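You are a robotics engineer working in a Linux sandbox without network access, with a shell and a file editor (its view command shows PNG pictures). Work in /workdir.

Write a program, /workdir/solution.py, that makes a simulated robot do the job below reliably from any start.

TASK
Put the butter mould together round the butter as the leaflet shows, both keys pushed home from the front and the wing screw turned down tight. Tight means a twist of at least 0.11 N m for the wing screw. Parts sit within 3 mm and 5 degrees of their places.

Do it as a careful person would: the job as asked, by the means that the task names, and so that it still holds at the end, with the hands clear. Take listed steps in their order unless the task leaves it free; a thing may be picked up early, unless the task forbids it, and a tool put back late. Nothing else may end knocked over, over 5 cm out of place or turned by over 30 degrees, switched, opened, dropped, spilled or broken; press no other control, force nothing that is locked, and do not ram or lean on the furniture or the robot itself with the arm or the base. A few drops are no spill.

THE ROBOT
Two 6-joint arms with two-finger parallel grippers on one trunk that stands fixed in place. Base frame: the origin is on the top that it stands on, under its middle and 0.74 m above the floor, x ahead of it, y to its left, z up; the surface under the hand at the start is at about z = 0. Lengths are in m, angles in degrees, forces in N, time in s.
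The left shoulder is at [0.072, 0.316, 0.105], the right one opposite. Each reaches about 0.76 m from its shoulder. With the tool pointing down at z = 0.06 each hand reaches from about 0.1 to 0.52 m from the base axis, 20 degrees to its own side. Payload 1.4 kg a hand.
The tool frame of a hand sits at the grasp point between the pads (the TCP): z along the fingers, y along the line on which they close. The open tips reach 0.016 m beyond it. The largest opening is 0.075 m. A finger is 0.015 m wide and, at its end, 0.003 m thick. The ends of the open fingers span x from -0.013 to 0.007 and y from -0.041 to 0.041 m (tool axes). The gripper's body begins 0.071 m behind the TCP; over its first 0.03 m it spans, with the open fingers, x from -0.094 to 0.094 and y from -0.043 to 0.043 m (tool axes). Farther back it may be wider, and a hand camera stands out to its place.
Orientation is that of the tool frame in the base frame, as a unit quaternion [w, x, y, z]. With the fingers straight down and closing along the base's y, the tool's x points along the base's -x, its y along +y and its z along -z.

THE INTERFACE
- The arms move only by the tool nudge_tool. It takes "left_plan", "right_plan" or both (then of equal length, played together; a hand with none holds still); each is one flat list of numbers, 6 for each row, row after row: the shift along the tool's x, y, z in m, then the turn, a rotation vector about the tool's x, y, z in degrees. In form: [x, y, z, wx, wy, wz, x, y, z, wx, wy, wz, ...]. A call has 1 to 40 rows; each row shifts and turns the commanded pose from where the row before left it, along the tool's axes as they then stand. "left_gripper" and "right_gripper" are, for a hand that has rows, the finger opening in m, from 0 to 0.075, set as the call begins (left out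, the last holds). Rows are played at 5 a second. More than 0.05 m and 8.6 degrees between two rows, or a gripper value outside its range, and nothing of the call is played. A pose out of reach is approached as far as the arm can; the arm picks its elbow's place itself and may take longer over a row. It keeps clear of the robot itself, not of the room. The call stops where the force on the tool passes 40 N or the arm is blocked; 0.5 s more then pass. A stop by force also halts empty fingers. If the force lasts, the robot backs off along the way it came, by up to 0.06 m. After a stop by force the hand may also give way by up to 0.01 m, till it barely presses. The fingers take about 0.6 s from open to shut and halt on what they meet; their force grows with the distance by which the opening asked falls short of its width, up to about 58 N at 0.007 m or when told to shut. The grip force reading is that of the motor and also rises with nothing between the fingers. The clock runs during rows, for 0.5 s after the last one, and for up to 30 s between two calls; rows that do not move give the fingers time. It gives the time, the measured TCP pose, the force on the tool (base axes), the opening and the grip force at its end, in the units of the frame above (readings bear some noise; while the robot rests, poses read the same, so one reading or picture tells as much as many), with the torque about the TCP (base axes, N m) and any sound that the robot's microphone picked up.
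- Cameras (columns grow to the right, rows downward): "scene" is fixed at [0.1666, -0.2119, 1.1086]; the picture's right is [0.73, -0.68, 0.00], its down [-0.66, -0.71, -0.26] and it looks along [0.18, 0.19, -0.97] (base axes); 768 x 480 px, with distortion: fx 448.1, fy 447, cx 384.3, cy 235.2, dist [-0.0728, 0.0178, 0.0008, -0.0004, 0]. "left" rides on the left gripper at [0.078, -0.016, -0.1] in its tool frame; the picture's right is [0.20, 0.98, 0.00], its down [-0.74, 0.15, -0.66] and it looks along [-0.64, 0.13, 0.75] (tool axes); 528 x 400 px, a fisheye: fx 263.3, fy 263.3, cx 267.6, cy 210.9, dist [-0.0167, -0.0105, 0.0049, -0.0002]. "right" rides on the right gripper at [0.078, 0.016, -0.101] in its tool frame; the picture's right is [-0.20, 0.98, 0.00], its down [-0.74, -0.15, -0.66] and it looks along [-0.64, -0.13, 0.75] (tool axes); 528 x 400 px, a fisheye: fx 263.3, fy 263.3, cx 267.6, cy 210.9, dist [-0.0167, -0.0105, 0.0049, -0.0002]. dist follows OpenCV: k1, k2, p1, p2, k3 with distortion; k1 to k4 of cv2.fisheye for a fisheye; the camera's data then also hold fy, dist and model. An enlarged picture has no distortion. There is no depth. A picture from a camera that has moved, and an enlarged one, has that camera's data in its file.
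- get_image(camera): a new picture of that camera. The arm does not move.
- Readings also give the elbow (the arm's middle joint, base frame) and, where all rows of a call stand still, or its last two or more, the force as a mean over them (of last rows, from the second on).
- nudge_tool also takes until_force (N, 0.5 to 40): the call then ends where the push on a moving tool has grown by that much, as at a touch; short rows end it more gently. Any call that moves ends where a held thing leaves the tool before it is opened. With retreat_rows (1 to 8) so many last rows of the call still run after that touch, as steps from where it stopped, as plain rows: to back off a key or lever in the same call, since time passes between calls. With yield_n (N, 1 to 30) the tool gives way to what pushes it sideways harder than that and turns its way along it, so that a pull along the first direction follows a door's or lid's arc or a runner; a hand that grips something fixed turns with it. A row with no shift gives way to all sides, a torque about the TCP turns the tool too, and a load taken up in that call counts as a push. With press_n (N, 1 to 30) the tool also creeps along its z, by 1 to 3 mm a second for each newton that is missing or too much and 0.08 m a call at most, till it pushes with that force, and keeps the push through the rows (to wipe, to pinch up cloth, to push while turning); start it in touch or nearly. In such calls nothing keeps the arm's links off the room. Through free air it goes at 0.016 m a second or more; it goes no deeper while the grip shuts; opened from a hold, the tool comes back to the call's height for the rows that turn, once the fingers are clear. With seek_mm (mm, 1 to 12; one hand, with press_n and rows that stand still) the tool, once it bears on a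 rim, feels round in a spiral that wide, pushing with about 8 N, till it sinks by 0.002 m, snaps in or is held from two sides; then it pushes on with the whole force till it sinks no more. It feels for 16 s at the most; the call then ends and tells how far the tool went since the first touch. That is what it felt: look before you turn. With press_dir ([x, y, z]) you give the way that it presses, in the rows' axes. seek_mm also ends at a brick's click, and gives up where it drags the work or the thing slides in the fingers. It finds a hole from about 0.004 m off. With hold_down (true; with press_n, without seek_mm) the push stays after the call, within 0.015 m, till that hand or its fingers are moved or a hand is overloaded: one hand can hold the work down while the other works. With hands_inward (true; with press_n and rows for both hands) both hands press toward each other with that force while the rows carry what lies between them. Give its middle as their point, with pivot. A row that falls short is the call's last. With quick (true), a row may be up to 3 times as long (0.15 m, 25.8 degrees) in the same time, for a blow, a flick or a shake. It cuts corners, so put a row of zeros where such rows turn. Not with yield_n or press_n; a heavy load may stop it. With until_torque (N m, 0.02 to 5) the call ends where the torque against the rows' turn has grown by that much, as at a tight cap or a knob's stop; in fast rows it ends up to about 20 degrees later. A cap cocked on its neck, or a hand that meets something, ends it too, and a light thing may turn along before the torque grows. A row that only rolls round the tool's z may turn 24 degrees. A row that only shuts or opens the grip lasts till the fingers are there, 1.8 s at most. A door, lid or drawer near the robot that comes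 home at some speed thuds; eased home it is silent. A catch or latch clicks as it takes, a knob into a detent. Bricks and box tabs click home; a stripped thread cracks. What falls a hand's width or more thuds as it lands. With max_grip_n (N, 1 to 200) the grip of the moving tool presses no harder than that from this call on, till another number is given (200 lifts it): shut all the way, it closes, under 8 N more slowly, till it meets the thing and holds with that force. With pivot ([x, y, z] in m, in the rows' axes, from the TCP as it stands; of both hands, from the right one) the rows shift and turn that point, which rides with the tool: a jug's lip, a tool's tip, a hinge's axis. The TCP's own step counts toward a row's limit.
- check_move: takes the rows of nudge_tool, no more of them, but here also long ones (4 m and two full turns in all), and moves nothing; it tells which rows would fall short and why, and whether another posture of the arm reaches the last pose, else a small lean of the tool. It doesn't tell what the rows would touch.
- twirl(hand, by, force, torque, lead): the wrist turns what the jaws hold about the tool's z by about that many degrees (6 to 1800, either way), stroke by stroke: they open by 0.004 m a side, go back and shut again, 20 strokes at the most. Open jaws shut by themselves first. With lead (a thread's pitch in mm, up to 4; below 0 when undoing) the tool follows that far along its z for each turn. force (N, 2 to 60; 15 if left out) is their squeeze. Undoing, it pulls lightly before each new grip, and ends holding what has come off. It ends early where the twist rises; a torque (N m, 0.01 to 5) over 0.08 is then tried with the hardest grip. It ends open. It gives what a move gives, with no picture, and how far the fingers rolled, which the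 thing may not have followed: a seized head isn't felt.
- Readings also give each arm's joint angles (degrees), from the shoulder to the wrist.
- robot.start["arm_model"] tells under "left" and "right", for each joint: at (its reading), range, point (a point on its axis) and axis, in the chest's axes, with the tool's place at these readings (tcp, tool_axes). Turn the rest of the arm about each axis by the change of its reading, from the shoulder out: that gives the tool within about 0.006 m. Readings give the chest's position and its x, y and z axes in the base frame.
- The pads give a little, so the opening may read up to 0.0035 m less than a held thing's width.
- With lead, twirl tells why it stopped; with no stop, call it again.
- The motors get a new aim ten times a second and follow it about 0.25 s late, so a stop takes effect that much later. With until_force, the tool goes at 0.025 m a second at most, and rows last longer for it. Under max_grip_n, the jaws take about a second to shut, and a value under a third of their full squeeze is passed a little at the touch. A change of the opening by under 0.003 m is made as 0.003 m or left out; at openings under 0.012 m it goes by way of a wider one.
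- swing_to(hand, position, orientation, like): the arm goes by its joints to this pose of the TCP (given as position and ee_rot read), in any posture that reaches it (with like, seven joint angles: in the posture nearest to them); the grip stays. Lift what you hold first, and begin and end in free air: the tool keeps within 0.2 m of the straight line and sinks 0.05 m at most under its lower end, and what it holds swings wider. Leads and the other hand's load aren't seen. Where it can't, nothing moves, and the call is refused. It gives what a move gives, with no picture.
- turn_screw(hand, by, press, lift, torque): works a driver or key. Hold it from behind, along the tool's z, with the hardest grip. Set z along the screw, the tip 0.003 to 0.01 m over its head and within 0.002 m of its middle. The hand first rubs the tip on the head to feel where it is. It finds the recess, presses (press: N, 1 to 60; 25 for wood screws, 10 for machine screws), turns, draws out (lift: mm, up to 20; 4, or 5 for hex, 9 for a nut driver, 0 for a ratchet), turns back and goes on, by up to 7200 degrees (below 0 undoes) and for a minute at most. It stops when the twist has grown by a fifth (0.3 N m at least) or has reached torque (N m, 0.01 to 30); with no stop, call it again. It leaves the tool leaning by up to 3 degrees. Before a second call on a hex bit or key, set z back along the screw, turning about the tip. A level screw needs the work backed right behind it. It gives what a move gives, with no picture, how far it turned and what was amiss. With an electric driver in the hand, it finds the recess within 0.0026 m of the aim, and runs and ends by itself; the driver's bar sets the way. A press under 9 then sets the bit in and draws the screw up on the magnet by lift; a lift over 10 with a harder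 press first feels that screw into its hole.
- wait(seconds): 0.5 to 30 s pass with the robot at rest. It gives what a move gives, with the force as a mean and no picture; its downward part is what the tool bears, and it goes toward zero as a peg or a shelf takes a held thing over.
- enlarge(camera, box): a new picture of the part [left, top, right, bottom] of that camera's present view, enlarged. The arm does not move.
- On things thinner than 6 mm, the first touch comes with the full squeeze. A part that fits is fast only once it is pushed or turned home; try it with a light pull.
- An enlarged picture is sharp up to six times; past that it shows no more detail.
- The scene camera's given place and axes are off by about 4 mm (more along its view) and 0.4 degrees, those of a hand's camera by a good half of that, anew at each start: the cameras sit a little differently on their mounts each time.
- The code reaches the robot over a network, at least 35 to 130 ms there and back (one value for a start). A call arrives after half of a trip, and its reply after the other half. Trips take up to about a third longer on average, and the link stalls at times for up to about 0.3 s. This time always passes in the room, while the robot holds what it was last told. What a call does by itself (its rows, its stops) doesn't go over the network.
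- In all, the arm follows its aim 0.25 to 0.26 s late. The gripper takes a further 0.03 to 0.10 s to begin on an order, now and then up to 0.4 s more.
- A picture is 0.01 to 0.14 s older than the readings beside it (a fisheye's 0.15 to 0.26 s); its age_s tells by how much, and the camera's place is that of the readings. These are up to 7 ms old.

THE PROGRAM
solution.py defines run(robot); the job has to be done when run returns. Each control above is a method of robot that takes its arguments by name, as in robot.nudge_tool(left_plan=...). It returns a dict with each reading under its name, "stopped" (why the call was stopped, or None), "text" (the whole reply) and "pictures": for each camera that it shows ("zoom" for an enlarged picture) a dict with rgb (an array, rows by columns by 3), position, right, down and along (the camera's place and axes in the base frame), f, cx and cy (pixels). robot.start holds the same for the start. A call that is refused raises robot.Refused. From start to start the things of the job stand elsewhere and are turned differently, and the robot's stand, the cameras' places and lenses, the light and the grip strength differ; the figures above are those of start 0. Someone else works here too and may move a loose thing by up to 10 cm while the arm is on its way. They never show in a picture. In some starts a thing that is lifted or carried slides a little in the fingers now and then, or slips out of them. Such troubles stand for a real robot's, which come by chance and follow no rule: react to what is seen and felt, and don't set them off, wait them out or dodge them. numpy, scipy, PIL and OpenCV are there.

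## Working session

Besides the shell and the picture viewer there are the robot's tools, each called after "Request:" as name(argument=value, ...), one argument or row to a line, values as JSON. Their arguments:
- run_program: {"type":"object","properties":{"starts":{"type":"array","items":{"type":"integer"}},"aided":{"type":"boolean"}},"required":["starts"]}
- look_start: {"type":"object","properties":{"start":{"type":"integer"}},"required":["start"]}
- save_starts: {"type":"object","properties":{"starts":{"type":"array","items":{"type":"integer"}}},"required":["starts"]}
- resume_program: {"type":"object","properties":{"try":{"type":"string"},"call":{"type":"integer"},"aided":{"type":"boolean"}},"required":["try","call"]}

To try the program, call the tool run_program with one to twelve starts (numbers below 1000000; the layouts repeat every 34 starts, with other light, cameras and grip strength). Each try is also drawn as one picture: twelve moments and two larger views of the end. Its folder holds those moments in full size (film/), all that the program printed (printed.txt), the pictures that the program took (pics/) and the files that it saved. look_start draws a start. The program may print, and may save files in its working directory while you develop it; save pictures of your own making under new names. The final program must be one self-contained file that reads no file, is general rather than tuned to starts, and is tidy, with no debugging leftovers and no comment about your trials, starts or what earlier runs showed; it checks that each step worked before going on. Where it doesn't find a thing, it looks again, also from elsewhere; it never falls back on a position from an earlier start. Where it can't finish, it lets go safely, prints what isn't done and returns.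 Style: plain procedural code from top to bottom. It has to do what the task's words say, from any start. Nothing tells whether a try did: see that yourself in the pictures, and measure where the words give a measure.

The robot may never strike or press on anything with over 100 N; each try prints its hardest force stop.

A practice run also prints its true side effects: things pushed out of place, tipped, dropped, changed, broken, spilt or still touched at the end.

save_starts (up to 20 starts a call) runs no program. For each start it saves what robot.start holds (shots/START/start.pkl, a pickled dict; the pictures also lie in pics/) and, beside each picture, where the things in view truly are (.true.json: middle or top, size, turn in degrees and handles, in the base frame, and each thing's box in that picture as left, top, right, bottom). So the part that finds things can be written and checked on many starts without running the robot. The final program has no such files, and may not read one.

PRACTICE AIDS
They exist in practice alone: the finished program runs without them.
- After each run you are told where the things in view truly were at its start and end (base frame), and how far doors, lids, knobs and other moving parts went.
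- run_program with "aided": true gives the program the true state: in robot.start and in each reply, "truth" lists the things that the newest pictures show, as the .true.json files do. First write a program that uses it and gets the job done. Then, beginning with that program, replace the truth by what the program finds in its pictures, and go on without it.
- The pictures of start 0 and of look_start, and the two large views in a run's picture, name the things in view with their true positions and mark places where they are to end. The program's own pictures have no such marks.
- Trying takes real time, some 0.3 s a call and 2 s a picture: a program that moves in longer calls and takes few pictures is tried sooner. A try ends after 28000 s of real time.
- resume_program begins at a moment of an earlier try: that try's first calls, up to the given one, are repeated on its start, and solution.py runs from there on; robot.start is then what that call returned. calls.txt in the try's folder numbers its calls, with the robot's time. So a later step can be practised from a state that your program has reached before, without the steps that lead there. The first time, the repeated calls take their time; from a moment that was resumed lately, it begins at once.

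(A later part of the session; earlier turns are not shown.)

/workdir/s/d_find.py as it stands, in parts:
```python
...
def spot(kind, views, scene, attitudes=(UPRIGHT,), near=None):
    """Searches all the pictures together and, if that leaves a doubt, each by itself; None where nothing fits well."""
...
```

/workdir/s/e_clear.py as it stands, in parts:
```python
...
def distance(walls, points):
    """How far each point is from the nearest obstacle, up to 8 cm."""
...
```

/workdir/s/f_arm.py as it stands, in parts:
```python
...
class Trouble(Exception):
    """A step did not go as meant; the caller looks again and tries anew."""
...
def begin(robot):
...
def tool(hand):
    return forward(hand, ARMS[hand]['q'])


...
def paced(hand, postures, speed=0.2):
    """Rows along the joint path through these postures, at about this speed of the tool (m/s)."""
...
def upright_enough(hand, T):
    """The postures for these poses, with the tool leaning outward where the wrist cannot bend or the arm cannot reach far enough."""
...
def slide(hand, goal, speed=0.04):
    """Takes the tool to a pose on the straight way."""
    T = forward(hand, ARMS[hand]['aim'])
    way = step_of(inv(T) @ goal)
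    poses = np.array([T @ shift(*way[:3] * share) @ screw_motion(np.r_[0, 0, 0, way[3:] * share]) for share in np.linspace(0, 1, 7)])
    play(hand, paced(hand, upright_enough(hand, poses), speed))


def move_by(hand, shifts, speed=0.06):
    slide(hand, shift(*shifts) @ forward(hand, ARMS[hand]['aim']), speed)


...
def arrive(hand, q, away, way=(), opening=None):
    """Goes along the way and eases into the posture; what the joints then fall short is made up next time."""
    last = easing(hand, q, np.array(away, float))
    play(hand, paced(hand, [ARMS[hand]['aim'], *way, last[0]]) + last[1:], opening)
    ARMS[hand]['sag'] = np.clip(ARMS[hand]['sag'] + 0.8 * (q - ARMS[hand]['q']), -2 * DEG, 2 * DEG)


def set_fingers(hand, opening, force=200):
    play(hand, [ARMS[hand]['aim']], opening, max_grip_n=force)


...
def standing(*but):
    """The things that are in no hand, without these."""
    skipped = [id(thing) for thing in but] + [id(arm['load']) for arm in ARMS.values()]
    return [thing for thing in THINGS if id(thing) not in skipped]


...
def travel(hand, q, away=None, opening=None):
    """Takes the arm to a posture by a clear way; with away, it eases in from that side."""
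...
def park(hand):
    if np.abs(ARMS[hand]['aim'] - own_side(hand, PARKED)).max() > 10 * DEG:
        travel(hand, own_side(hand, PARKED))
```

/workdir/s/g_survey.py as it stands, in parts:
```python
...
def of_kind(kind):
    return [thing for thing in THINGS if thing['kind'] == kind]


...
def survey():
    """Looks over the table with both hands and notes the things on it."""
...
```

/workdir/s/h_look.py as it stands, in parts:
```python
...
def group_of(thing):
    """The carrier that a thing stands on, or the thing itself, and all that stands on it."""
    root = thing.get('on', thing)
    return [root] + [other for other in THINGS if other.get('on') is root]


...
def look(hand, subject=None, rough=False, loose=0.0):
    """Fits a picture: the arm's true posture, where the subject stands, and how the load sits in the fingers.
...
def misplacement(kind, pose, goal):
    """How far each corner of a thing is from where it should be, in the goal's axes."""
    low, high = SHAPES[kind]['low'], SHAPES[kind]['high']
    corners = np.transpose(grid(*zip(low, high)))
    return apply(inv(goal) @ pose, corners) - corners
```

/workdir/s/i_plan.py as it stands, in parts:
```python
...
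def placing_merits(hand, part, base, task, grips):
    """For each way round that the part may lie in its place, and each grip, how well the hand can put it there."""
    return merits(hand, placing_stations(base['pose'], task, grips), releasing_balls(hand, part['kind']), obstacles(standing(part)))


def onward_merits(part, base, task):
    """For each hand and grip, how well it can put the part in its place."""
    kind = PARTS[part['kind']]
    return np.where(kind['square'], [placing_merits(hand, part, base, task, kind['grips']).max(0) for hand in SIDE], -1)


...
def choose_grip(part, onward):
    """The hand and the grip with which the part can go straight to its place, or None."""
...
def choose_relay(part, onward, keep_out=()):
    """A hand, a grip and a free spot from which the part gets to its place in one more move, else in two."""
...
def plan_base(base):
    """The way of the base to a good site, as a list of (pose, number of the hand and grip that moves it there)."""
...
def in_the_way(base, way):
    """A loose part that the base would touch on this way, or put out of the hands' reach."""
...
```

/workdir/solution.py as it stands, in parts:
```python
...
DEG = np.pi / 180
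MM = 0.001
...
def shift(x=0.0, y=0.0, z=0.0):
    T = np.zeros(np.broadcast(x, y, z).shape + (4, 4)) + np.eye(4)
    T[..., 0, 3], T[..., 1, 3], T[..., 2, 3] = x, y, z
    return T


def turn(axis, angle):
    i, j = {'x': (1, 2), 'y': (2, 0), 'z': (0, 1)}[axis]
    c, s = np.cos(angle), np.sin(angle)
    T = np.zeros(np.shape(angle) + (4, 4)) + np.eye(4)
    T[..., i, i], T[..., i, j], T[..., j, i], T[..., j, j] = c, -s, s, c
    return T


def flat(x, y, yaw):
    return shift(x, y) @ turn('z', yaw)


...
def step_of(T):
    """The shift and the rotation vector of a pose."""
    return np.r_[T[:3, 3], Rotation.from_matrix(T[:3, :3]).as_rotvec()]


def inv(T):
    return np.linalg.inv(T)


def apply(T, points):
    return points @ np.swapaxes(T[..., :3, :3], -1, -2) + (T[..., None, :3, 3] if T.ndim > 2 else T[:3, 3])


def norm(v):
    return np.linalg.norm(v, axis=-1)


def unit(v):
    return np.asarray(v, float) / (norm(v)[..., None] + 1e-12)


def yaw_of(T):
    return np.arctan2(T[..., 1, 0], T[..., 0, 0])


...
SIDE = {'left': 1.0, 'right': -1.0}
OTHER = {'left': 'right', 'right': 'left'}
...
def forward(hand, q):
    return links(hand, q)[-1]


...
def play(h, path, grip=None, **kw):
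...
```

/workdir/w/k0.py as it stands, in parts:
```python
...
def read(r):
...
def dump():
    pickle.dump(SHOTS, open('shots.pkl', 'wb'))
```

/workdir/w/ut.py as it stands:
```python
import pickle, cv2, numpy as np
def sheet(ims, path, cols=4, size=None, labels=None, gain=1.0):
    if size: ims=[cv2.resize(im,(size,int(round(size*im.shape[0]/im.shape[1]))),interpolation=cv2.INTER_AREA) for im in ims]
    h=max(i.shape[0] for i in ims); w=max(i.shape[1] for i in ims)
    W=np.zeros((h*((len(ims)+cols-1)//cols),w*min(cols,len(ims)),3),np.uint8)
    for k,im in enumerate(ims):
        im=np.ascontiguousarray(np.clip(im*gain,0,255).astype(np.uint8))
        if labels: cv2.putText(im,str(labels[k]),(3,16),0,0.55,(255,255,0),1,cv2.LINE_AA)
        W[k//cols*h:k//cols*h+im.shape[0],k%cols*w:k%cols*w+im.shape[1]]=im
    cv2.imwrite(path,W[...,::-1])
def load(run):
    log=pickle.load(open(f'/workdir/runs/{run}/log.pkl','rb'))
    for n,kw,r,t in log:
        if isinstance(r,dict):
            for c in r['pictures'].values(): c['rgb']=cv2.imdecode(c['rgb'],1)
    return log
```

```bash
cd /workdir; cat > s/j_moves.py <<'E'


# ---------------------------------------------------------------- picking up and putting down

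def check_sight(thing, least=0.55):
    if thing['match'] < least or thing['edges'] < 12:
        thing['lost'] = True
        raise Trouble(f"the {thing['kind']} is not where it was")


def shut(hand, width, force):
    """Shuts the fingers on something this wide."""
    for _ in range(4):
        before = ARMS[hand]['gap']
        set_fingers(hand, 0, force)
        if ARMS[hand]['gap'] < width + 0.001 or before - ARMS[hand]['gap'] < 0.0005:
            break
    if not width - 0.005 < ARMS[hand]['gap'] < width + 0.005:
        raise Trouble(f"the {hand} fingers shut to {ARMS[hand]['gap'] / MM:.0f} mm on a thing of {width / MM:.0f} mm")


def approach(hand, thing, grip, opening, above, loose=0.0):
    """Brings the open fingers round a thing, looking at it on the way down."""
    park(OTHER[hand])
    travel(hand, upright_enough(hand, shift(z=above + 0.05) @ thing['pose'] @ grip), UP, opening)
    look(hand, thing, True, loose)
    check_sight(thing)
    for _ in range(4):
        q = upright_enough(hand, shift(z=above) @ thing['pose'] @ grip)
        arrive(hand, q, UP)
        look(hand, thing, False, loose / 3)
        check_sight(thing)
        if norm((tool(hand) - thing['pose'] @ grip)[:3, 3] - above * UP) < 1.3 * MM:
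            break
    slide(hand, thing['pose'] @ grip, 0.03)


def pick(hand, part, grip):
    arm, kind = ARMS[hand], PARTS[part['kind']]
    top = apply(part['pose'], SHAPES[part['kind']]['corners'])[:, 2].max()
    approach(hand, part, grip, kind['opening'], top - (part['pose'] @ grip)[2, 3] + 0.023, 1.5 * ('on' in part or part['kind'] == 'butter'))
    shut(hand, kind['width'], kind['force'])
    rise = 0.075 if 'on' in part else 0.04
    part.pop('on', None)
    arm.update(load=part, held=turn('x', np.arcsin(grip[2, 1])) @ inv(grip))
    part['match'] = 1.0
    move_by(hand, 0.02 * UP, 0.03)
    move_by(hand, rise * UP, 0.08)
    look(hand)
    check_sight(part, 0.45)


def load_to(hand, pose):
    """The pose of the tool that puts its load at this pose."""
    return pose @ inv(ARMS[hand]['held'])


def let_go(hand, rise=0.06):
    arm = ARMS[hand]
    part = arm['load']
    part['pose'] = tool(hand) @ arm['held']
    arm['load'] = None
    set_fingers(hand, PARTS[part['kind']]['width'] + 0.008)
    move_by(hand, 0.02 * UP, 0.03)
    move_by(hand, (rise - 0.02) * UP, 0.08)


def set_down(hand, pose):
    """Sets the load down at a free spot."""
    part = ARMS[hand]['load']
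    under = [thing for thing in standing() if distance(WALLS[thing['kind']] @ inv(thing['pose']), pose[:3, 3] - 2 * MM * UP) < 0]
    travel(hand, upright_enough(hand, load_to(hand, shift(z=0.035) @ pose)), UP)
    if under:
        root = group_of(under[0])[0]
        relative = inv(root['pose']) @ pose
        look(hand, root, True)
        pose = root['pose'] @ relative
    else:
        look(hand)
    arrive(hand, upright_enough(hand, load_to(hand, shift(z=0.012) @ pose)), UP)
    slide(hand, load_to(hand, shift(z=-0.002 if under else -0.004) @ pose), 0.015)
    let_go(hand)
    part['pose'] = pose


def relay(part, onward, keep_out=()):
    hand, grip, pose = choose_relay(part, onward, keep_out)
    pick(hand, part, grip)
    set_down(hand, pose)


# ---------------------------------------------------------------- putting a part in its place

def align(hand, guide, place, away, tolerance):
    """Moves the load till the pictures show it at this place, given in the guide's frame; the way in counts less."""
    part = ARMS[hand]['load']
    for _ in range(6):
        arrive(hand, upright_enough(hand, load_to(hand, guide['pose'] @ place)), guide['pose'][:3, :3] @ away)
        look(hand, guide)
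        check_sight(guide, 0.45)
        check_sight(part, 0.4)
        miss = misplacement(part['kind'], part['pose'], guide['pose'] @ place) @ place[:3, :3].T
        if norm(miss * (1 - 0.7 * np.abs(away))).max() < tolerance:
            return


def feed(hand, guide, place, start, end):
    """Slides the load from one shift off its place to the other, a little at a time; False if it is held up."""
    way = guide['pose'][:3, :3] @ unit(end - start)
    for offset in np.linspace(start, end, int(norm(end - start) / 0.009) + 2)[1:]:
        slide(hand, load_to(hand, guide['pose'] @ shift(*offset) @ place), 0.012)
        if (forward(hand, ARMS[hand]['aim']) - tool(hand))[:3, 3] @ way > 0.004:
            return False
    return True


def insert(hand, guide, place, task):
    """Puts the load in its place, given in the guide's frame; where it catches, draws back and aims anew."""
    part, rng = ARMS[hand]['load'], np.random.default_rng(0)
    hover, near = task['hover'], task['near']
    end = unit(near) * task['let_go']
    travel(hand, upright_enough(hand, load_to(hand, guide['pose'] @ shift(*hover) @ place)), UP)
    look(hand, guide, True)
    check_sight(guide, 0.45)
    align(hand, guide, shift(*hover) @ place, UP, 3 * MM)
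    slide(hand, load_to(hand, guide['pose'] @ shift(*near + (hover - near) * (0.4, 0.4, 0.15)) @ place))
    for attempt in range(6):
        aside = np.cross(unit(near), rng.normal(size=3)) * 0.3 * MM * attempt
        align(hand, guide, shift(*near + aside) @ place, unit(np.sign(np.round(hover, 4))), 0.6 * MM)
        went = feed(hand, guide, place, near + aside, end + aside)
        look(hand, guide)
        left = misplacement(part['kind'], part['pose'], guide['pose'] @ place) @ place[:3, :3].T @ unit(near)
        if left.max() < max(task['let_go'], 0) + 0.0025:
            return
        slide(hand, load_to(hand, guide['pose'] @ shift(*near) @ place), 0.03)
    raise Trouble(f"the {task['name']} does not go in")


def seated(hand, part, base, places):
    """Whether a picture shows the part in its place."""
    look(hand, part, False, 2.0)
    miss = min(norm(misplacement(part['kind'], part['pose'], base['pose'] @ place)).max() for place in places)
    return part['match'] > 0.45 and miss < 0.003


def fit_part(part, base, task):
    """Fetches the part, by way of free spots if need be, and puts it in its place."""
    for _ in range(4):
        onward = onward_merits(part, base, task)
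        choice = choose_grip(part, onward)
        if choice:
            break
        relay(part, onward)
    else:
        raise Trouble(f"no grip takes the {task['name']} to its place")
    hand, grip = choice
    pick(hand, part, grip)
    place = task['places'][placing_merits(hand, part, base, task, inv(ARMS[hand]['held'])[None]).argmax()]
    insert(hand, base, place, task)
    let_go(hand)
    part.update(on=base, pose=base['pose'] @ place)
    if not seated(hand, part, base, task['places']):
        raise Trouble(f"the {task['name']} does not sit in its place")


# ---------------------------------------------------------------- sliding the base to where the hands can work on it

def level(pose):
    return flat(pose[0, 3], pose[1, 3], yaw_of(pose))


def drag(hand, base, grip, way):
    """Takes the base by a post and slides it through these poses."""
    arm = ARMS[hand]
    start = base['pose']
    approach(hand, base, grip, 0.075, 0.085)
    shut(hand, 0.0317 if abs(grip[1, 1]) > 0.5 else 0.0239, 200)
    held = inv(tool(hand)) @ base['pose']
    q = upright_enough(hand, shift(z=0.001) @ np.array(way) @ grip)
    q[1:-1] = (q[:-2] + 2 * q[1:-1] + q[2:]) / 4
    play(hand, paced(hand, [arm['aim'], *q[1:]], 0.06))
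    for _ in range(2):
        arm['sag'] = np.clip(arm['sag'] + 0.8 * (arm['aim'] - arm['q']), -8 * DEG, 8 * DEG)
        play(hand, [arm['aim']] * 2)
    arm.update(sag=np.zeros(6), pull=np.zeros(6))
    play(hand, [arm['q']] * 2)
    base['pose'] = level(tool(hand) @ held)
    set_fingers(hand, 0.075)
    move_by(hand, 0.1 * UP, 0.08)
    look(hand, base, True)
    check_sight(base)


def arrange_base(base):
    for _ in range(10):
        way = plan_base(base)
        if not way:
            return
        part = in_the_way(base, way)
        if part:
            relay(part, np.ones((2, len(PARTS[part['kind']]['grips']))), [dict(kind='base', pose=pose) for pose, _ in way])
        else:
            first = way[0][1]
            count = next((k for k, (_, grip) in enumerate(way) if grip != first), len(way))
            drag(list(SIDE)[first // 8], base, POST_GRIPS[first % 8], [pose for pose, _ in way[:count]])
E
cat > s/y_run.py <<'E'


def run(robot):
    begin(robot)
    survey()
    base = of_kind('base')[0]
    arrange_base(base)
    for task in STEPS[:-1]:
        part = [thing for thing in of_kind(task['kind']) if thing.get('on') is not base][0]
        fit_part(part, base, task)
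        print('done:', task['name'])
E
cat > s/z_log.py <<'E'


# dev only: records every call for offline replay, traces the main functions
import pickle as _pickle, time as _time, traceback as _tb, copy as _copy, os as _os
_trace = open('trace.txt', 'w')
_L = {}
def _say(*a):
    print(f"{len(_L['r'].log) - 1:4d}", *a, file=_trace, flush=True)
def _fmt(P): return f"({P[0,3]*1e3:.1f},{P[1,3]*1e3:.1f},{P[2,3]*1e3:.1f},{yaw_of(P)/DEG:.1f})"
def _state():
    return _copy.deepcopy((ARMS, THINGS))
class _Logged:
    def __init__(self, robot):
        self._robot, self.start, self.Refused, self.log = robot, robot.start, robot.Refused, [('start', {}, self._pack(robot.start), 0)]
        self.t0 = _time.time()
    def _pack(self, r):
        r = dict(r)
        r['pictures'] = {k: dict(v, rgb=cv2.imencode('.jpg', v['rgb'], [1, 97])[1]) for k, v in (r.get('pictures') or {}).items()}
        return r
    def __getattr__(self, name):
        def call(**kw):
            try:
                r = getattr(self._robot, name)(**kw)
            except self.Refused as e:
                self.log.append((name, kw, str(e), _time.time() - self.t0)); _say('REFUSED', name, e); raise
            self.log.append((name, kw, self._pack(r), _time.time() - self.t0))
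            if r.get('stopped'): _say('STOPPED', r['stopped'])
            if r.get('sound') or r.get('sounds'): _say('SOUND', r.get('sound') or r.get('sounds'))
            return r
        return call
_states = []
def _wrap(name, before=None, after=None):
    f = globals()[name]
    def g(*a, **k):
        if before: before(*a, **k)
        try:
            r = f(*a, **k)
        except Trouble as e:
            if not getattr(e, 'told', 0): _say('TROUBLE', name, e); e.told = 1
            raise
        if after: after(r, *a, **k)
        return r
    globals()[name] = g
def _look_before(hand, subject=None, *a, **k):
    _L['before'] = (len(_L['r'].log), _state(), [t is subject for t in THINGS].index(True) if subject else None, hand, a, k); _L['tool'] = inv(tool(hand)) @ subject['pose'] if subject else None
def _look_after(views, hand, subject=None, *a, **k):
    _states.append(_L['before'] + (_state(),))
    arm = ARMS[hand]; o = f"  look {hand[0]}"
    if subject:
        d = (inv(tool(hand)) @ subject['pose'] @ inv(_L['tool']))
        at = apply(_L['tool'], SHAPES[subject['kind']]['body'].mean(0))
        o += f" {subject['kind']} m{subject['match']:.2f}/{subject['edges']} shift {np.round((apply(d, at) - at) / MM, 1)}"
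    if arm['load']:
        o += f" | load m{arm['load']['match']:.2f}/{arm['load']['edges']}"
        if 'goal' in _L and subject:
            d = step_of(inv(subject['pose'] @ _L['goal']) @ arm['load']['pose']); o += f" off {np.round(d[:3] / MM, 1)} {np.round(d[3:] / DEG, 1)}"
        else: d = step_of(_L['grip'] @ arm['held']); o += f" slip {np.round(d[:3] / MM, 1)} {np.round(d[3:] / DEG, 1)}"
    elif subject and 'on' in subject and subject['on']['kind'] == 'base':
        o += ' at ' + _fmt(inv(subject['on']['pose']) @ subject['pose'])
    _say(o)
def _pick(hand, part, grip):
    _L['grip'] = grip; _L.pop('goal', None)
    _say('pick', hand, part['kind'], _fmt(part['pose']), 'grip', np.round(grip[:3, 3] / MM), 'tilt', round(np.arcsin(grip[2, 0]) / DEG), 'lean', round(np.arcsin(grip[2, 1]) / DEG))
_wrap('look', _look_before, _look_after)
_wrap('pick', _pick)
_wrap('survey', None, lambda r: _say('survey', *[t['kind'] + _fmt(t['pose']) + f"{t.get('match', 0):.2f}" for t in THINGS], ARMS['left']['usual'] / DEG, ARMS['right']['usual'] / DEG))
_wrap('drag', lambda hand, base, grip, way: _say('drag', hand, _fmt(way[0]), '->', _fmt(way[-1])), lambda r, hand, base, *a: _say('  base at', _fmt(base['pose'])))
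_wrap('set_down', lambda hand, pose: _say('set_down', _fmt(pose)))
_wrap('insert', lambda hand, guide, place, task: (_L.update(goal=place), _say('insert', task['name'])))
_wrap('feed', None, lambda r, hand, *a: _say('  feed', r, np.round((forward(hand, ARMS[hand]['aim']) - tool(hand))[:3, 3] / MM, 1)))
_wrap('shut', None, lambda r, hand, *a: _say('  gap', round(ARMS[hand]['gap'] / MM, 1)))
_wrap('route'); _wrap('play'); _wrap('fit_part', lambda part, base, task: _say('STEP', task['name']))
_run = run
def run(robot):
    np.set_printoptions(precision=2, suppress=True, linewidth=200)
    r = _L['r'] = _Logged(robot)
    try:
        _run(r)
    finally:
        _pickle.dump(r.log, open('log.pkl', 'wb')); _pickle.dump((_states, TABLE), open('states.pkl', 'wb'))
        print('calls', len(r.log), 'real s', round(_time.time() - r.t0), 'cpu', round(_time.process_time()))
E
cat > mk <<'E'
#!/bin/sh
cd /workdir; cat s/[a-y]_*.py > solution.py; [ "$1" = final ] || cat s/z_log.py >> solution.py; python3 -m pyflakes solution.py 2>/dev/null; python3 -m py_compile solution.py
E
chmod +x mk; ./mk; grep -n "sound" -i runs/008_start0/printed.txt | head -3; python3 - <<'E'
exec(open('/workdir/w/ut.py').read())
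l=load('009_start0'); print(l[1][2].keys()); print(l[1][2]['text'])
E
```

```text
dict_keys(['stopped', 'text', 't', 'left_position', 'left_ee_rot', 'left_wrist_force', 'left_wrist_torque', 'left_finger_gap', 'left_gripper_force', 'left_joint angles', 'left_elbow', 'right_position', 'right_ee_rot', 'right_wrist_force', 'right_wrist_torque', 'right_finger_gap', 'right_gripper_force', 'right_joint angles', 'right_elbow', "left joints allow a turn about the tool's z of", 'chest position', 'chest axes', 'pictures'])
t: 2.6
left_position: [0.18, 0.4211, 0.2618]
left_ee_rot: [0.282, -0.361, 0.881, 0.117]
left_wrist_force: [0.6, 1.4, 3.0]
left_wrist_torque: [0.06, 0.04, -0.03]
left_finger_gap: 0.075
left_gripper_force: 0.0
left_joint angles: [-45.3, -34.3, 0.0, 98.8, 79.9, 89.8, -0.6]
left_elbow: [-0.031, 0.2091, 0.323]
right_position: [0.3975, -0.2954, 0.1192]
right_ee_rot: [-0.015, -0.001, 1.0, 0.004]
right_wrist_force: [-0.5, 0.6, -0.4]
right_wrist_torque: [0.03, 0.0, 0.0]
right_finger_gap: 0.075
right_gripper_force: 0.1
right_joint angles: [0.5, 26.3, 0.0, 73.7, 81.7, 89.6, 0.4]
right_elbow: [0.197, -0.2991, 0.3421]
left joints allow a turn about the tool's z of: [140.0, -140.0]
chest position: [0.0001, -0.0001, 0.1049]
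chest axes: [[1.0, 0.0, 0.0], [0.0, 1.0, 0.0], [0.0, 0.0, 1.0]]
```

Request:
run_program(
  starts=[17,13],
)

```text
start 17: the program crashed; ended at 186 s after 146 calls; force stops 0; side effects: none; picture: runs/011_start17/film.png
truly, at the start (base frame, m): mould base middle [0.393, 0.189, 0.078], turned 87.0 degrees; pattern block middle [0.194, 0.049, 0.006], turned -66.0 degrees; block of butter middle [0.397, -0.047, 0.021], turned 44.0 degrees; pressing block middle [0.495, -0.008, 0.017], turned 84.0 degrees; long side middle [0.368, 0.475, 0.037], turned -85.0 degrees; end board middle [0.288, 0.468, 0.033], turned -85.0 degrees; wooden key middle [0.222, -0.07, 0.009], turned -63.0 degrees; long side middle [0.407, 0.478, 0.037], turned -85.0 degrees; end board middle [0.328, 0.471, 0.033], turned -85.0 degrees; wooden key middle [0.286, -0.232, 0.009], turned -121.0 degrees; bridge bar middle [0.171, 0.244, 0.008], turned 92.0 degrees; wing screw middle [0.476, 0.551, 0.027], turned 175.0 degrees; drying block middle [0.369, 0.475, 0.01], turned -85.0 degrees; butter slab middle [0.38, -0.037, 0.003], turned -91.0 degrees; leaflet middle [0.656, -0.001, 0.133], turned -95.0 degrees
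truly, at the end (base frame, m): mould base middle [0.36, 0.211, 0.078], turned 98.0 degrees; pattern block middle [0.359, 0.212, 0.038], turned -82.0 degrees; block of butter middle [0.358, 0.213, 0.06], turned -82.0 degrees; pressing block middle [0.495, -0.008, 0.017], turned 84.0 degrees; long side middle [0.368, 0.475, 0.037], turned -85.0 degrees; end board middle [0.288, 0.468, 0.033], turned -85.0 degrees; wooden key middle [0.222, -0.07, 0.009], turned -63.0 degrees; long side middle [0.407, 0.478, 0.037], turned -85.0 degrees; end board middle [0.328, 0.471, 0.033], turned -85.0 degrees; wooden key middle [0.286, -0.232, 0.009], turned -121.0 degrees; bridge bar middle [0.171, 0.244, 0.008], turned 92.0 degrees; drying block middle [0.369, 0.475, 0.01], turned -85.0 degrees; butter slab middle [0.38, -0.037, 0.003], turned -91.0 degrees; leaflet middle [0.656, -0.001, 0.133], turned -95.0 degrees
done: pattern block
calls 147 real s 213 cpu 21
Traceback (most recent call last):
  File "solution.py", line 1612, in run
    _run(r)
    ~~~~^^^
  File "solution.py", line 1533, in run
    fit_part(part, base, task)
    ~~~~~~~~^^^^^^^^^^^^^^^^^^
  File "solution.py", line 1571, in g
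    r = f(*a, **k)
  File "solution.py", line 1481, in fit_part
    raise Trouble(f"the {task['name']} does not sit in its place")
<run_path>.Trouble: the butter does not sit in its place

start 13: the program crashed; ended at 82 s after 41 calls; force stops 0; side effects: none; picture: runs/011_start13/film.png
truly, at the start (base frame, m): mould base middle [0.477, 0.284, 0.078], turned -16.0 degrees; pattern block middle [0.395, -0.247, 0.006], turned 14.0 degrees; block of butter middle [0.403, -0.039, 0.021], turned -87.0 degrees; pressing block middle [0.518, -0.003, 0.017], turned 58.0 degrees; long side middle [0.317, 0.517, 0.037], turned -82.0 degrees; end board middle [0.238, 0.505, 0.033], turned -82.0 degrees; wooden key middle [0.283, -0.016, 0.009], turned 145.0 degrees; long side middle [0.357, 0.522, 0.037], turned -82.0 degrees; end board middle [0.278, 0.511, 0.033], turned -82.0 degrees; wooden key middle [0.387, -0.15, 0.009], turned -175.0 degrees; bridge bar middle [0.189, 0.187, 0.008], turned 90.0 degrees; wing screw middle [0.398, 0.528, 0.032], turned -82.0 degrees; drying block middle [0.319, 0.517, 0.01], turned -82.0 degrees; butter slab middle [0.387, -0.017, 0.003], turned -69.0 degrees; leaflet middle [0.708, -0.056, 0.133], turned -93.0 degrees
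truly, at the end (base frame, m): mould base middle [0.387, 0.248, 0.078], turned -75.0 degrees; pattern block middle [0.339, -0.32, 0.006], turned 15.0 degrees; block of butter middle [0.403, -0.039, 0.021], turned -87.0 degrees; pressing block middle [0.518, -0.003, 0.017], turned 58.0 degrees; long side middle [0.317, 0.517, 0.037], turned -82.0 degrees; end board middle [0.238, 0.505, 0.033], turned -82.0 degrees; wooden key middle [0.283, -0.016, 0.009], turned 145.0 degrees; long side middle [0.357, 0.522, 0.037], turned -82.0 degrees; end board middle [0.278, 0.511, 0.033], turned -82.0 degrees; wooden key middle [0.387, -0.15, 0.009], turned -175.0 degrees; bridge bar middle [0.189, 0.187, 0.008], turned 90.0 degrees; wing screw middle [0.398, 0.528, 0.032], turned -82.0 degrees; butter slab middle [0.387, -0.017, 0.003], turned -69.0 degrees; drying block middle [0.319, 0.517, 0.01], turned -82.0 degrees; leaflet middle [0.708, -0.056, 0.133], turned -93.0 degrees
calls 42 real s 84 cpu 18
Traceback (most recent call last):
  File "solution.py", line 1612, in run
    _run(r)
    ~~~~^^^
  File "solution.py", line 1533, in run
    fit_part(part, base, task)
    ~~~~~~~~^^^^^^^^^^^^^^^^^^
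  File "solution.py", line 1571, in g
    r = f(*a, **k)
  File "solution.py", line 1471, in fit_part
    relay(part, onward)
    ~~~~~^^^^^^^^^^^^^^
  File "solution.py", line 1406, in relay
    pick(hand, part, grip)
    ~~~~^^^^^^^^^^^^^^^^^^
  File "solution.py", line 1571, in g
    r = f(*a, **k)
  File "solution.py", line 1359, in pick
    approach(hand, part, grip, kind['opening'], top - (part['pose'] @ grip)[2, 3] + 0.023, 1.5 * ('on' in part or part['kind'] == 'butter'))
    ~~~~~~~~^^^^^^^^^^^^^^^^^^^^^^^^^^^^^^^^^^^^^^^^^^^^^^^^^^^^^^^^^^^^^^^^^^^^^^^^^^^^^^^^^^^^^^^^^^^^^^^^^^^^^^^^^^^^^^^^^^^^^^^^^^^^^^^^
  File "solution.py", line 1345, in approach
    check_sight(thing)
    ~~~~~~~~~~~^^^^^^^
  File "solution.py", line 1326, in check_sight
    raise Trouble(f"the {thing['kind']} is not where it was")
<run_path>.Trouble: the pattern is not where it was
```

```bash
cd /workdir; cat runs/011_start17/trace.txt runs/011_start13/trace.txt; grep -h -A8 '"wing screw"' shots/17/pics/000_*.true.json | head -5; python3 - <<'E'
import json
for i in range(24):
    for c in ('scene','left','right'):
        T={t['name']:t for t in json.load(open(f'/workdir/shots/{i}/pics/000_{c}.true.json'))['things']}
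        if 'wing screw' in T: t=T['wing screw']; print(i,t['centre'],t['yaw'],t['tilt'],t['foot_top_z'],end=' | '); break
    else: print(i,'unseen',end=' | ')
E
```

```text
  20 survey leaflet(642.0,0.0,0.0,-95.0)0.00 base(378.3,193.1,0.0,87.2)0.84 rack(351.1,479.2,0.0,-84.5)0.81 bar(155.6,245.7,0.0,-87.6)0.91 butter(385.7,-42.1,5.0,44.6)0.79 pattern(180.5,50.8,0.0,115.3)0.89 press(482.9,-2.7,0.0,-95.1)0.78 slab(367.4,-32.9,0.0,89.1)0.93 screw(476.8,562.1,20.7,-80.2)0.68 key(210.9,-67.5,0.0,-63.8)0.84 key(270.2,-235.0,0.0,-121.4)0.76 end(270.1,471.3,5.0,-84.5)0.00 end(309.9,475.2,5.0,-84.5)0.00 side(349.8,479.0,5.0,-84.5)0.00 side(389.6,482.9,5.0,-84.5)0.00 [ 1.1  -0.26  0.46  4.34  0.99  2.56] [ 0.52 -0.57 -0.1   3.8   1.37 -0.84]
  20 drag left (378.3,193.1,0.0,87.2) -> (338.3,213.1,0.0,97.2)
  24   look l base m0.80/1035 shift [ 0.7  4.9 -2.3]
  27   look l base m0.78/1107 shift [ 0.1  2.1 -0.8]
  30   look l base m0.78/1111 shift [ 0.4  2.7 -0.4]
  33   look l base m0.78/1099 shift [ 0.1  1.7 -0.7]
  36   look l base m0.78/1109 shift [ 0.   1.4 -0.6]
  38   gap 31.7
  46   look l base m0.77/1064 shift [-0.4  2.  -0.2]
  46   base at (344.3,216.9,0.0,98.8)
  46 STEP pattern block
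  46 pick left pattern (180.5,50.8,0.0,115.3) grip [35.  0. 20.] tilt 15 lean 0
  49   look l pattern m0.91/316 shift [ 4.2 -0.9 -2.6]
  52   look l pattern m0.91/338 shift [-0.7 -0.4 -0.3]
  54   gap 51.1
  58   look l | load m0.84/298 slip [-1.8 -1.8  0.1] [ 0.3  0.5 -0.6]
  58 insert pattern block
  61   look l base m0.76/595 shift [-0.1 -2.5 -1.2] | load m0.86/297 off [ 0.9 -1.5 26.1] [ 0.  -0.6 -0.1]
  64   look l base m0.80/515 shift [-1.1 -0.1 -0.6] | load m0.87/299 off [ 1.2 -0.9 31.2] [ 0.2 -0.3  0.3]
  68   look l base m0.75/533 shift [-1.  -0.3 -1.2] | load m0.84/297 off [1.3 0.6 9.4] [-0.1 -0.6 -0.1]
  71   look l base m0.77/609 shift [-0.9 -0.1 -0.3] | load m0.86/300 off [ 0.4 -0.6  9.3] [0.4 0.4 0. ]
  74   look l base m0.75/510 shift [-0.7 -0.2 -0.8] | load m0.84/300 off [ 0.8 -0.3 11. ] [ 0.4 -0.3  0. ]
  77   look l base m0.73/557 shift [-0.9 -0.  -0.7] | load m0.84/296 off [ 1.1 -0.2  9.6] [-0.2 -0.2  0. ]
  80   look l base m0.74/539 shift [-0.6  0.2 -0.6] | load m0.85/296 off [0.6 0.2 9.3] [ 0.2 -0.1 -0.1]
  83   look l base m0.77/606 shift [-0.7 -0.2 -0.4] | load m0.84/301 off [ 0.6 -0.6 11. ] [ 0.3  0.3 -0. ]
  85   feed True [ 0.4  0.7 -1.9]
  87   look l base m0.74/499 shift [-1.1 -0.3 -0.6] | load m0.84/256 off [0.5 0.5 0.1] [ 0.3 -0.1 -0.2]
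  92   look l pattern m0.82/269 shift [-0.8  0.1 -0.8] at (0.0,0.2,31.2,-0.0)
  92 STEP butter
  92 pick left butter (385.7,-42.1,5.0,44.6) grip [-13.   0.  31.] tilt 0 lean 0
  95   look l butter m0.70/304 shift [ 2.5  3.8 -5. ]
  98   look l butter m0.75/289 shift [ 0.3 -0.1  0.4]
 101   look l butter m0.76/290 shift [ 0.3  0.3 -0.2]
 104   look l butter m0.78/293 shift [ 0.3  0.2 -0.6]
 107   look l butter m0.78/296 shift [ 0.2  0.8 -0.6]
 109   gap 47.9
 113   look l | load m0.69/310 slip [ 3.1  3.  -3.9] [ 0.5 -1.9  0.1]
 113 insert butter
 116   look l base m0.84/621 shift [-2.1 -1.6 -1.2] | load m0.65/315 off [-0.8  0.9 18.9] [-0.3  0.8  0.5]
 119   look l base m0.84/589 shift [-1.2 -0.2 -0.7] | load m0.68/307 off [-1.5  0.4 24.5] [0.1 0.2 0.3]
 123   look l base m0.83/596 shift [-1.1 -0.5 -0.7] | load m0.67/310 off [-0.4  0.1  2.2] [-0.1  0.2 -0.2]
 126   look l base m0.84/594 shift [-1.1 -0.2 -0.7] | load m0.65/312 off [-1.4  0.3  3.4] [ 0.   0.3 -0.3]
 129   look l base m0.84/586 shift [-1.  -0.2 -0.7] | load m0.67/311 off [-1.1  0.6  3.5] [-0.4 -0.1  0. ]
 132   look l base m0.83/602 shift [-0.9 -0.  -0.6] | load m0.66/312 off [-0.9  0.6  3.5] [ 0.1  0.5 -0.1]
 135   look l base m0.84/587 shift [-0.9 -0.  -0.3] | load m0.66/310 off [-1.   0.3  3.4] [-0.2  0.1 -0.1]
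 138   look l base m0.83/604 shift [-0.9 -0.4 -0.7] | load m0.67/310 off [-0.6  0.1  3.4] [-0.4 -0.2  0.1]
 139   feed True [ 0.4 -0.1  0.9]
 141   look l base m0.81/585 shift [-0.8  0.2 -0.6] | load m0.69/250 off [ 0.4 -0.8 -2.8] [-0.6 -3.  -0.2]
 146   look l butter m0.85/271 shift [ 1.9 -1.5 -1. ] at (2.2,1.4,43.9,179.7)
 146 TROUBLE fit_part the butter does not sit in its place
  20 survey leaflet(706.0,-60.0,0.0,-95.0)0.00 base(476.2,277.6,0.0,-16.4)0.79 rack(321.2,512.5,0.0,-82.8)0.76 bar(185.9,183.6,0.0,89.2)0.85 butter(397.9,-44.9,5.0,-88.4)0.80 pattern(385.4,-253.7,0.0,13.2)0.87 press(513.8,-10.5,0.0,57.1)0.79 slab(382.0,-22.5,0.0,-69.8)0.93 key(379.0,-155.7,0.0,-176.0)0.85 key(277.7,-20.6,0.0,144.0)0.84 end(240.5,502.2,5.0,-82.8)0.00 end(280.1,507.3,5.0,-82.8)0.00 side(319.9,512.4,5.0,-82.8)0.00 side(359.6,517.4,5.0,-82.8)0.00 screw(401.3,522.7,5.0,-82.8)0.00 [-0.1   0.01  0.59 -0.5   1.56  1.07] [-0.75 -0.09  0.19  3.11  0.88 -2.91]
  20 drag left (476.2,277.6,0.0,-16.4) -> (376.2,237.6,0.0,-76.4)
  24   look l base m0.76/952 shift [ 2.9 -0.   0.6]
  27   look l base m0.75/1203 shift [-0.4  0.1  0.7]
  29   gap 23.8
  37   look l base m0.73/1238 shift [-0.7  1.4  0.1]
  37   base at (386.2,241.2,0.0,-75.8)
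  37 STEP pattern block
  37 pick right pattern (385.4,-253.7,0.0,13.2) grip [ 0.  0. 18.] tilt 0 lean 0
  41   look r pattern m0.16/311 shift [17.7 -3.   1. ]
  41 TROUBLE pick the pattern is not where it was
{"time_s": 0.0, "things": [{"name": "mould base", "centre": [0.393, 0.189, 0.078], "size": [0.25, 0.14, 0.156], "yaw": 87.0, "tilt": 0, "foot_top_z": [0.0, 0.157], "box": [-18, 121, 84, 323]}, {"name": "pattern block", "centre": [0.194, 0.049, 0.006], "size": [0.098, 0.052, 0.012], "yaw": -66.0, "tilt": 0, "foot_top_z": [0.0, 0.012]}, {"name": "block of butter", "centre": [0.397, -0.047, 0.021], "size": [0.095, 0.05, 0.032], "yaw": 44.0, "tilt": 0, "foot_top_z": [0.005, 0.037]}, {"name": "pressing block", "centre": [0.495, -0.008, 0.017], "size": [0.098, 0.052, 0.034], "yaw": 84.0, "tilt": 0, "foot_top_z": [0.0, 0.034], "box": [-22, 204, 4, 234]}, {"name": "long side", "centre": [0.368, 0.475, 0.037], "size": [0.15, 0.01, 0.064], "yaw": -85.0, "tilt": 0, "foot_top_z": [0.005, 0.069], "box": [75, 219, 219, 274]}, {"name": "end board", "centre": [0.288, 0.468, 0.033], "size": [0.104, 0.01, 0.056], "yaw": -85.0, "tilt": 0, "foot_top_z": [0.005, 0.061], "box": [67, 142, 191, 196]}, {"name": "wooden key", "centre": [0.222, -0.07, 0.009], "size": [0.014, 0.053, 0.018], "yaw": -63.0, "tilt": 0, "foot_top_z": [0.0, 0.018]}, {"name": "long side", "centre": [0.407, 0.478, 0.037], "size": [0.15, 0.01, 0.064], "yaw": -85.0, "tilt": 0, "foot_top_z": [0.005, 0.069], "box": [87, 244, 221, 297]}, {"name": "end board", "centre": [0.328, 0.471, 0.033], "size": [0.104, 0.01, 0.056], "yaw": -85.0, "tilt": 0, "foot_top_z": [0.005, 0.061], "box": [81, 185, 166, 226]}, {"name": "wooden key", "centre": [0.286, -0.232, 0.009], "size": [0.014, 0.053, 0.018], "yaw": -121.0, "tilt": 0, "foot_top_z":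 [0.0, 0.018]}, {"name": "bridge bar", "centre": [0.171, 0.244, 0.008], "size": [0.248, 0.054, 0.016], "yaw": 92.0, "tilt": 0, "foot_top_z": [0.0, 0.016], "box": [-6, -17, 94, 94]}, {"name": "wing screw", "centre": [0.476, 0.551, 0.027], "size": [0.05, 0.026, 0.054], "yaw": 175.0, "tilt": 0, "foot_top_z": [0.0, 0.054], "box": [202, 287, 224, 322]}, {"name": "drying block", "centre": [0.369, 0.475, 0.01], "size": [0.18, 0.207, 0.019], "yaw": -85.0, "tilt": 0, "foot_top_z": [0.0, 0.019], "box": [64, 112, 236, 289]}, {"name": "butter slab", "centre": [0.38, -0.037, 0.003], "size": [0.13, 0.08, 0.005], "yaw": -91.0, "tilt": 0, "foot_top_z": [0.0, 0.005]}, {"name": "leaflet", "centre": [0.656, -0.001, 0.133], "size": [0.42, 0.193, 0.265], "yaw": -95.0, "tilt": 0, "foot_top_z": [0.0, 0.265], "box": [-22, 223, 123, 432]}]}
--
{"time_s": 0.0, "things": [{"name": "mould base", "centre": [0.393, 0.189, 0.078], "size": [0.25, 0.14, 0.156], "yaw": 87.0, "tilt": 0, "foot_top_z": [0.0, 0.157], "box": [519, 89, 556, 169]}, {"name": "pattern block", "centre": [0.194, 0.049, 0.006], "size": [0.098, 0.052, 0.012], "yaw": -66.0, "tilt": 0, "foot_top_z": [0.0, 0.012]}, {"name": "block of butter", "centre": [0.397, -0.047, 0.021], "size": [0.095, 0.05, 0.032], "yaw": 44.0, "tilt": 0, "foot_top_z": [0.005, 0.037], "box": [453, 54, 536, 171]}, {"name": "pressing block", "centre": [0.495, -0.008, 0.017], "size": [0.098, 0.052, 0.034], "yaw": 84.0, "tilt": 0, "foot_top_z": [0.0, 0.034], "box": [466, 158, 527, 206]}, {"name": "long side", "centre": [0.368, 0.475, 0.037], "size": [0.15, 0.01, 0.064], "yaw": -85.0, "tilt": 0, "foot_top_z": [0.005, 0.069]}, {"name": "end board", "centre": [0.288, 0.468, 0.033], "size": [0.104, 0.01, 0.056], "yaw": -85.0, "tilt": 0, "foot_top_z": [0.005, 0.061]}, {"name":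 "wooden key", "centre": [0.222, -0.07, 0.009], "size": [0.014, 0.053, 0.018], "yaw": -63.0, "tilt": 0, "foot_top_z": [0.0, 0.018], "box": [476, -24, 487, -15]}, {"name": "long side", "centre": [0.407, 0.478, 0.037], "size": [0.15, 0.01, 0.064], "yaw": -85.0, "tilt": 0, "foot_top_z": [0.005, 0.069]}, {"name": "end board", "centre": [0.328, 0.471, 0.033], "size": [0.104, 0.01, 0.056], "yaw": -85.0, "tilt": 0, "foot_top_z": [0.005, 0.061]}, {"name": "wooden key", "centre": [0.286, -0.232, 0.009], "size": [0.014, 0.053, 0.018], "yaw": -121.0, "tilt": 0, "foot_top_z": [0.0, 0.018], "box": [303, -37, 362, 29]}, {"name": "bridge bar", "centre": [0.171, 0.244, 0.008], "size": [0.248, 0.054, 0.016], "yaw": 92.0, "tilt": 0, "foot_top_z": [0.0, 0.016]}, {"name": "wing screw", "centre": [0.476, 0.551, 0.027], "size": [0.05, 0.026, 0.054], "yaw": 175.0, "tilt": 0, "foot_top_z": [0.0, 0.054]}, {"name": "drying block", "centre": [0.369, 0.475, 0.01], "size": [0.18, 0.207, 0.019], "yaw": -85.0, "tilt": 0, "foot_top_z": [0.0, 0.019]}, {"name": "butter slab", "centre": [0.38, -0.037, 0.003], "size": [0.13, 0.08, 0.005], "yaw": -91.0, "tilt": 0, "foot_top_z": [0.0, 0.005], "box": [428, 24, 552, 157]}, {"name": "leaflet", "centre": [0.656, -0.001, 0.133], "size": [0.42, 0.193, 0.265], "yaw": -95.0, "tilt": 0, "foot_top_z": [0.0, 0.265], "box": [319, 212, 558, 483]}]}
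--
{"time_s": 0.0, "things": [{"name": "mould base", "centre": [0.393, 0.189, 0.078], "size": [0.25, 0.14, 0.156], "yaw": 87.0, "tilt": 0, "foot_top_z": [0.0, 0.157], "box": [297, 124, 427, 248]}, {"name": "pattern block", "centre": [0.194, 0.049, 0.006], "size": [0.098, 0.052, 0.012], "yaw": -66.0, "tilt": 0, "foot_top_z": [0.0, 0.012], "box": [332, 281, 388, 316]}, {"name": "block of butter", "centre": [0.397, -0.047, 0.021], "size": [0.095, 0.05, 0.032], "yaw": 44.0, "tilt": 0, "foot_top_z": [0.005, 0.037], "box": [441, 220, 476, 269]}, {"name": "pressing block", "centre": [0.495, -0.008, 0.017], "size": [0.098, 0.052, 0.034], "yaw": 84.0, "tilt": 0, "foot_top_z": [0.0, 0.034], "box": [439, 187, 490, 227]}, {"name": "long side", "centre": [0.368, 0.475, 0.037], "size": [0.15, 0.01, 0.064], "yaw": -85.0, "tilt": 0, "foot_top_z": [0.005, 0.069], "box": [222, 117, 282, 160]}, {"name": "end board", "centre": [0.288, 0.468, 0.033], "size": [0.104, 0.01, 0.056], "yaw": -85.0, "tilt": 0, "foot_top_z": [0.005, 0.061], "box": [208, 146, 252, 179]}, {"name": "wooden key", "centre": [0.222, -0.07, 0.009], "size": [0.014, 0.053, 0.018], "yaw": -63.0, "tilt": 0, "foot_top_z": [0.0, 0.018], "box": [415, 306, 424, 334]}, {"name": "long side", "centre": [0.407, 0.478, 0.037], "size": [0.15, 0.01, 0.064], "yaw": -85.0, "tilt": 0, "foot_top_z": [0.005, 0.069], "box": [233, 106, 292, 148]}, {"name": "end board", "centre": [0.328, 0.471, 0.033], "size": [0.104, 0.01, 0.056], "yaw": -85.0, "tilt": 0, "foot_top_z": [0.005, 0.061], "box": [220, 134, 264, 167]}, {"name": "wooden key", "centre": [0.286, -0.232, 0.009], "size": [0.014, 0.053, 0.018], "yaw": -121.0, "tilt": 0, "foot_top_z": [0.0, 0.018], "box": [499, 331, 526, 348]}, {"name": "bridge bar", "centre": [0.171, 0.244, 0.008], "size":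 [0.248, 0.054, 0.016], "yaw": 92.0, "tilt": 0, "foot_top_z": [0.0, 0.016], "box": [221, 219, 331, 297]}, {"name": "wing screw", "centre": [0.476, 0.551, 0.027], "size": [0.05, 0.026, 0.054], "yaw": 175.0, "tilt": 0, "foot_top_z": [0.0, 0.054], "box": [249, 89, 269, 110]}, {"name": "drying block", "centre": [0.369, 0.475, 0.01], "size": [0.18, 0.207, 0.019], "yaw": -85.0, "tilt": 0, "foot_top_z": [0.0, 0.019], "box": [196, 104, 312, 196]}, {"name": "butter slab", "centre": [0.38, -0.037, 0.003], "size": [0.13, 0.08, 0.005], "yaw": -91.0, "tilt": 0, "foot_top_z": [0.0, 0.005], "box": [411, 224, 486, 283]}, {"name": "leaflet", "centre": [0.656, -0.001, 0.133], "size": [0.42, 0.193, 0.265], "yaw": -95.0, "tilt": 0, "foot_top_z": [0.0, 0.265], "box": [398, 12, 636, 235]}]}
0 [0.47, 0.554, 0.032] -96.0 0 [0.005, 0.059] | 1 [0.477, 0.458, 0.032] -93.0 0 [0.005, 0.059] | 2 [0.495, 0.441, 0.032] -70.0 0 [0.005, 0.059] | 3 [0.533, 0.376, 0.032] -84.0 0 [0.005, 0.059] | 4 [0.503, 0.368, 0.032] -116.0 0 [0.005, 0.059] | 5 [0.572, 0.3, 0.027] -91.0 0 [0.0, 0.054] | 6 [0.464, 0.58, 0.032] -69.0 0 [0.005, 0.059] | 7 [0.532, 0.431, 0.032] -92.0 0 [0.005, 0.059] | 8 [0.463, 0.502, 0.032] -120.0 0 [0.005, 0.059] | 9 [0.464, 0.459, 0.032] -99.0 0 [0.005, 0.059] | 10 [0.393, 0.168, 0.013] -19.0 105 [-0.006, 0.033] | 11 [0.393, 0.549, 0.032] -90.0 0 [0.005, 0.059] | 12 [0.549, 0.323, 0.032] -120.0 0 [0.005, 0.059] | 13 [0.398, 0.528, 0.032] -82.0 0 [0.005, 0.059] | 14 [0.424, 0.445, 0.032] -99.0 0 [0.005, 0.059] | 15 [0.513, 0.427, 0.032] -106.0 0 [0.005, 0.059] | 16 [0.504, 0.489, 0.032] -121.0 0 [0.005, 0.059] | 17 [0.476, 0.551, 0.027] 175.0 0 [0.0, 0.054] | 18 [0.405, 0.195, 0.013] 47.0 105 [-0.006, 0.033] | 19 [0.474, 0.409, 0.032] -115.0 0 [0.005, 0.059] | 20 [0.486, 0.419, 0.032] -114.0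 0 [0.005, 0.059] | 21 [0.43, 0.524, 0.032] -107.0 0 [0.005, 0.059] | 22 [0.442, 0.103, 0.013] 110.0 105 [-0.006, 0.033] | 23 [0.443, 0.13, 0.032] -83.0 0 [0.005, 0.059] | 
```

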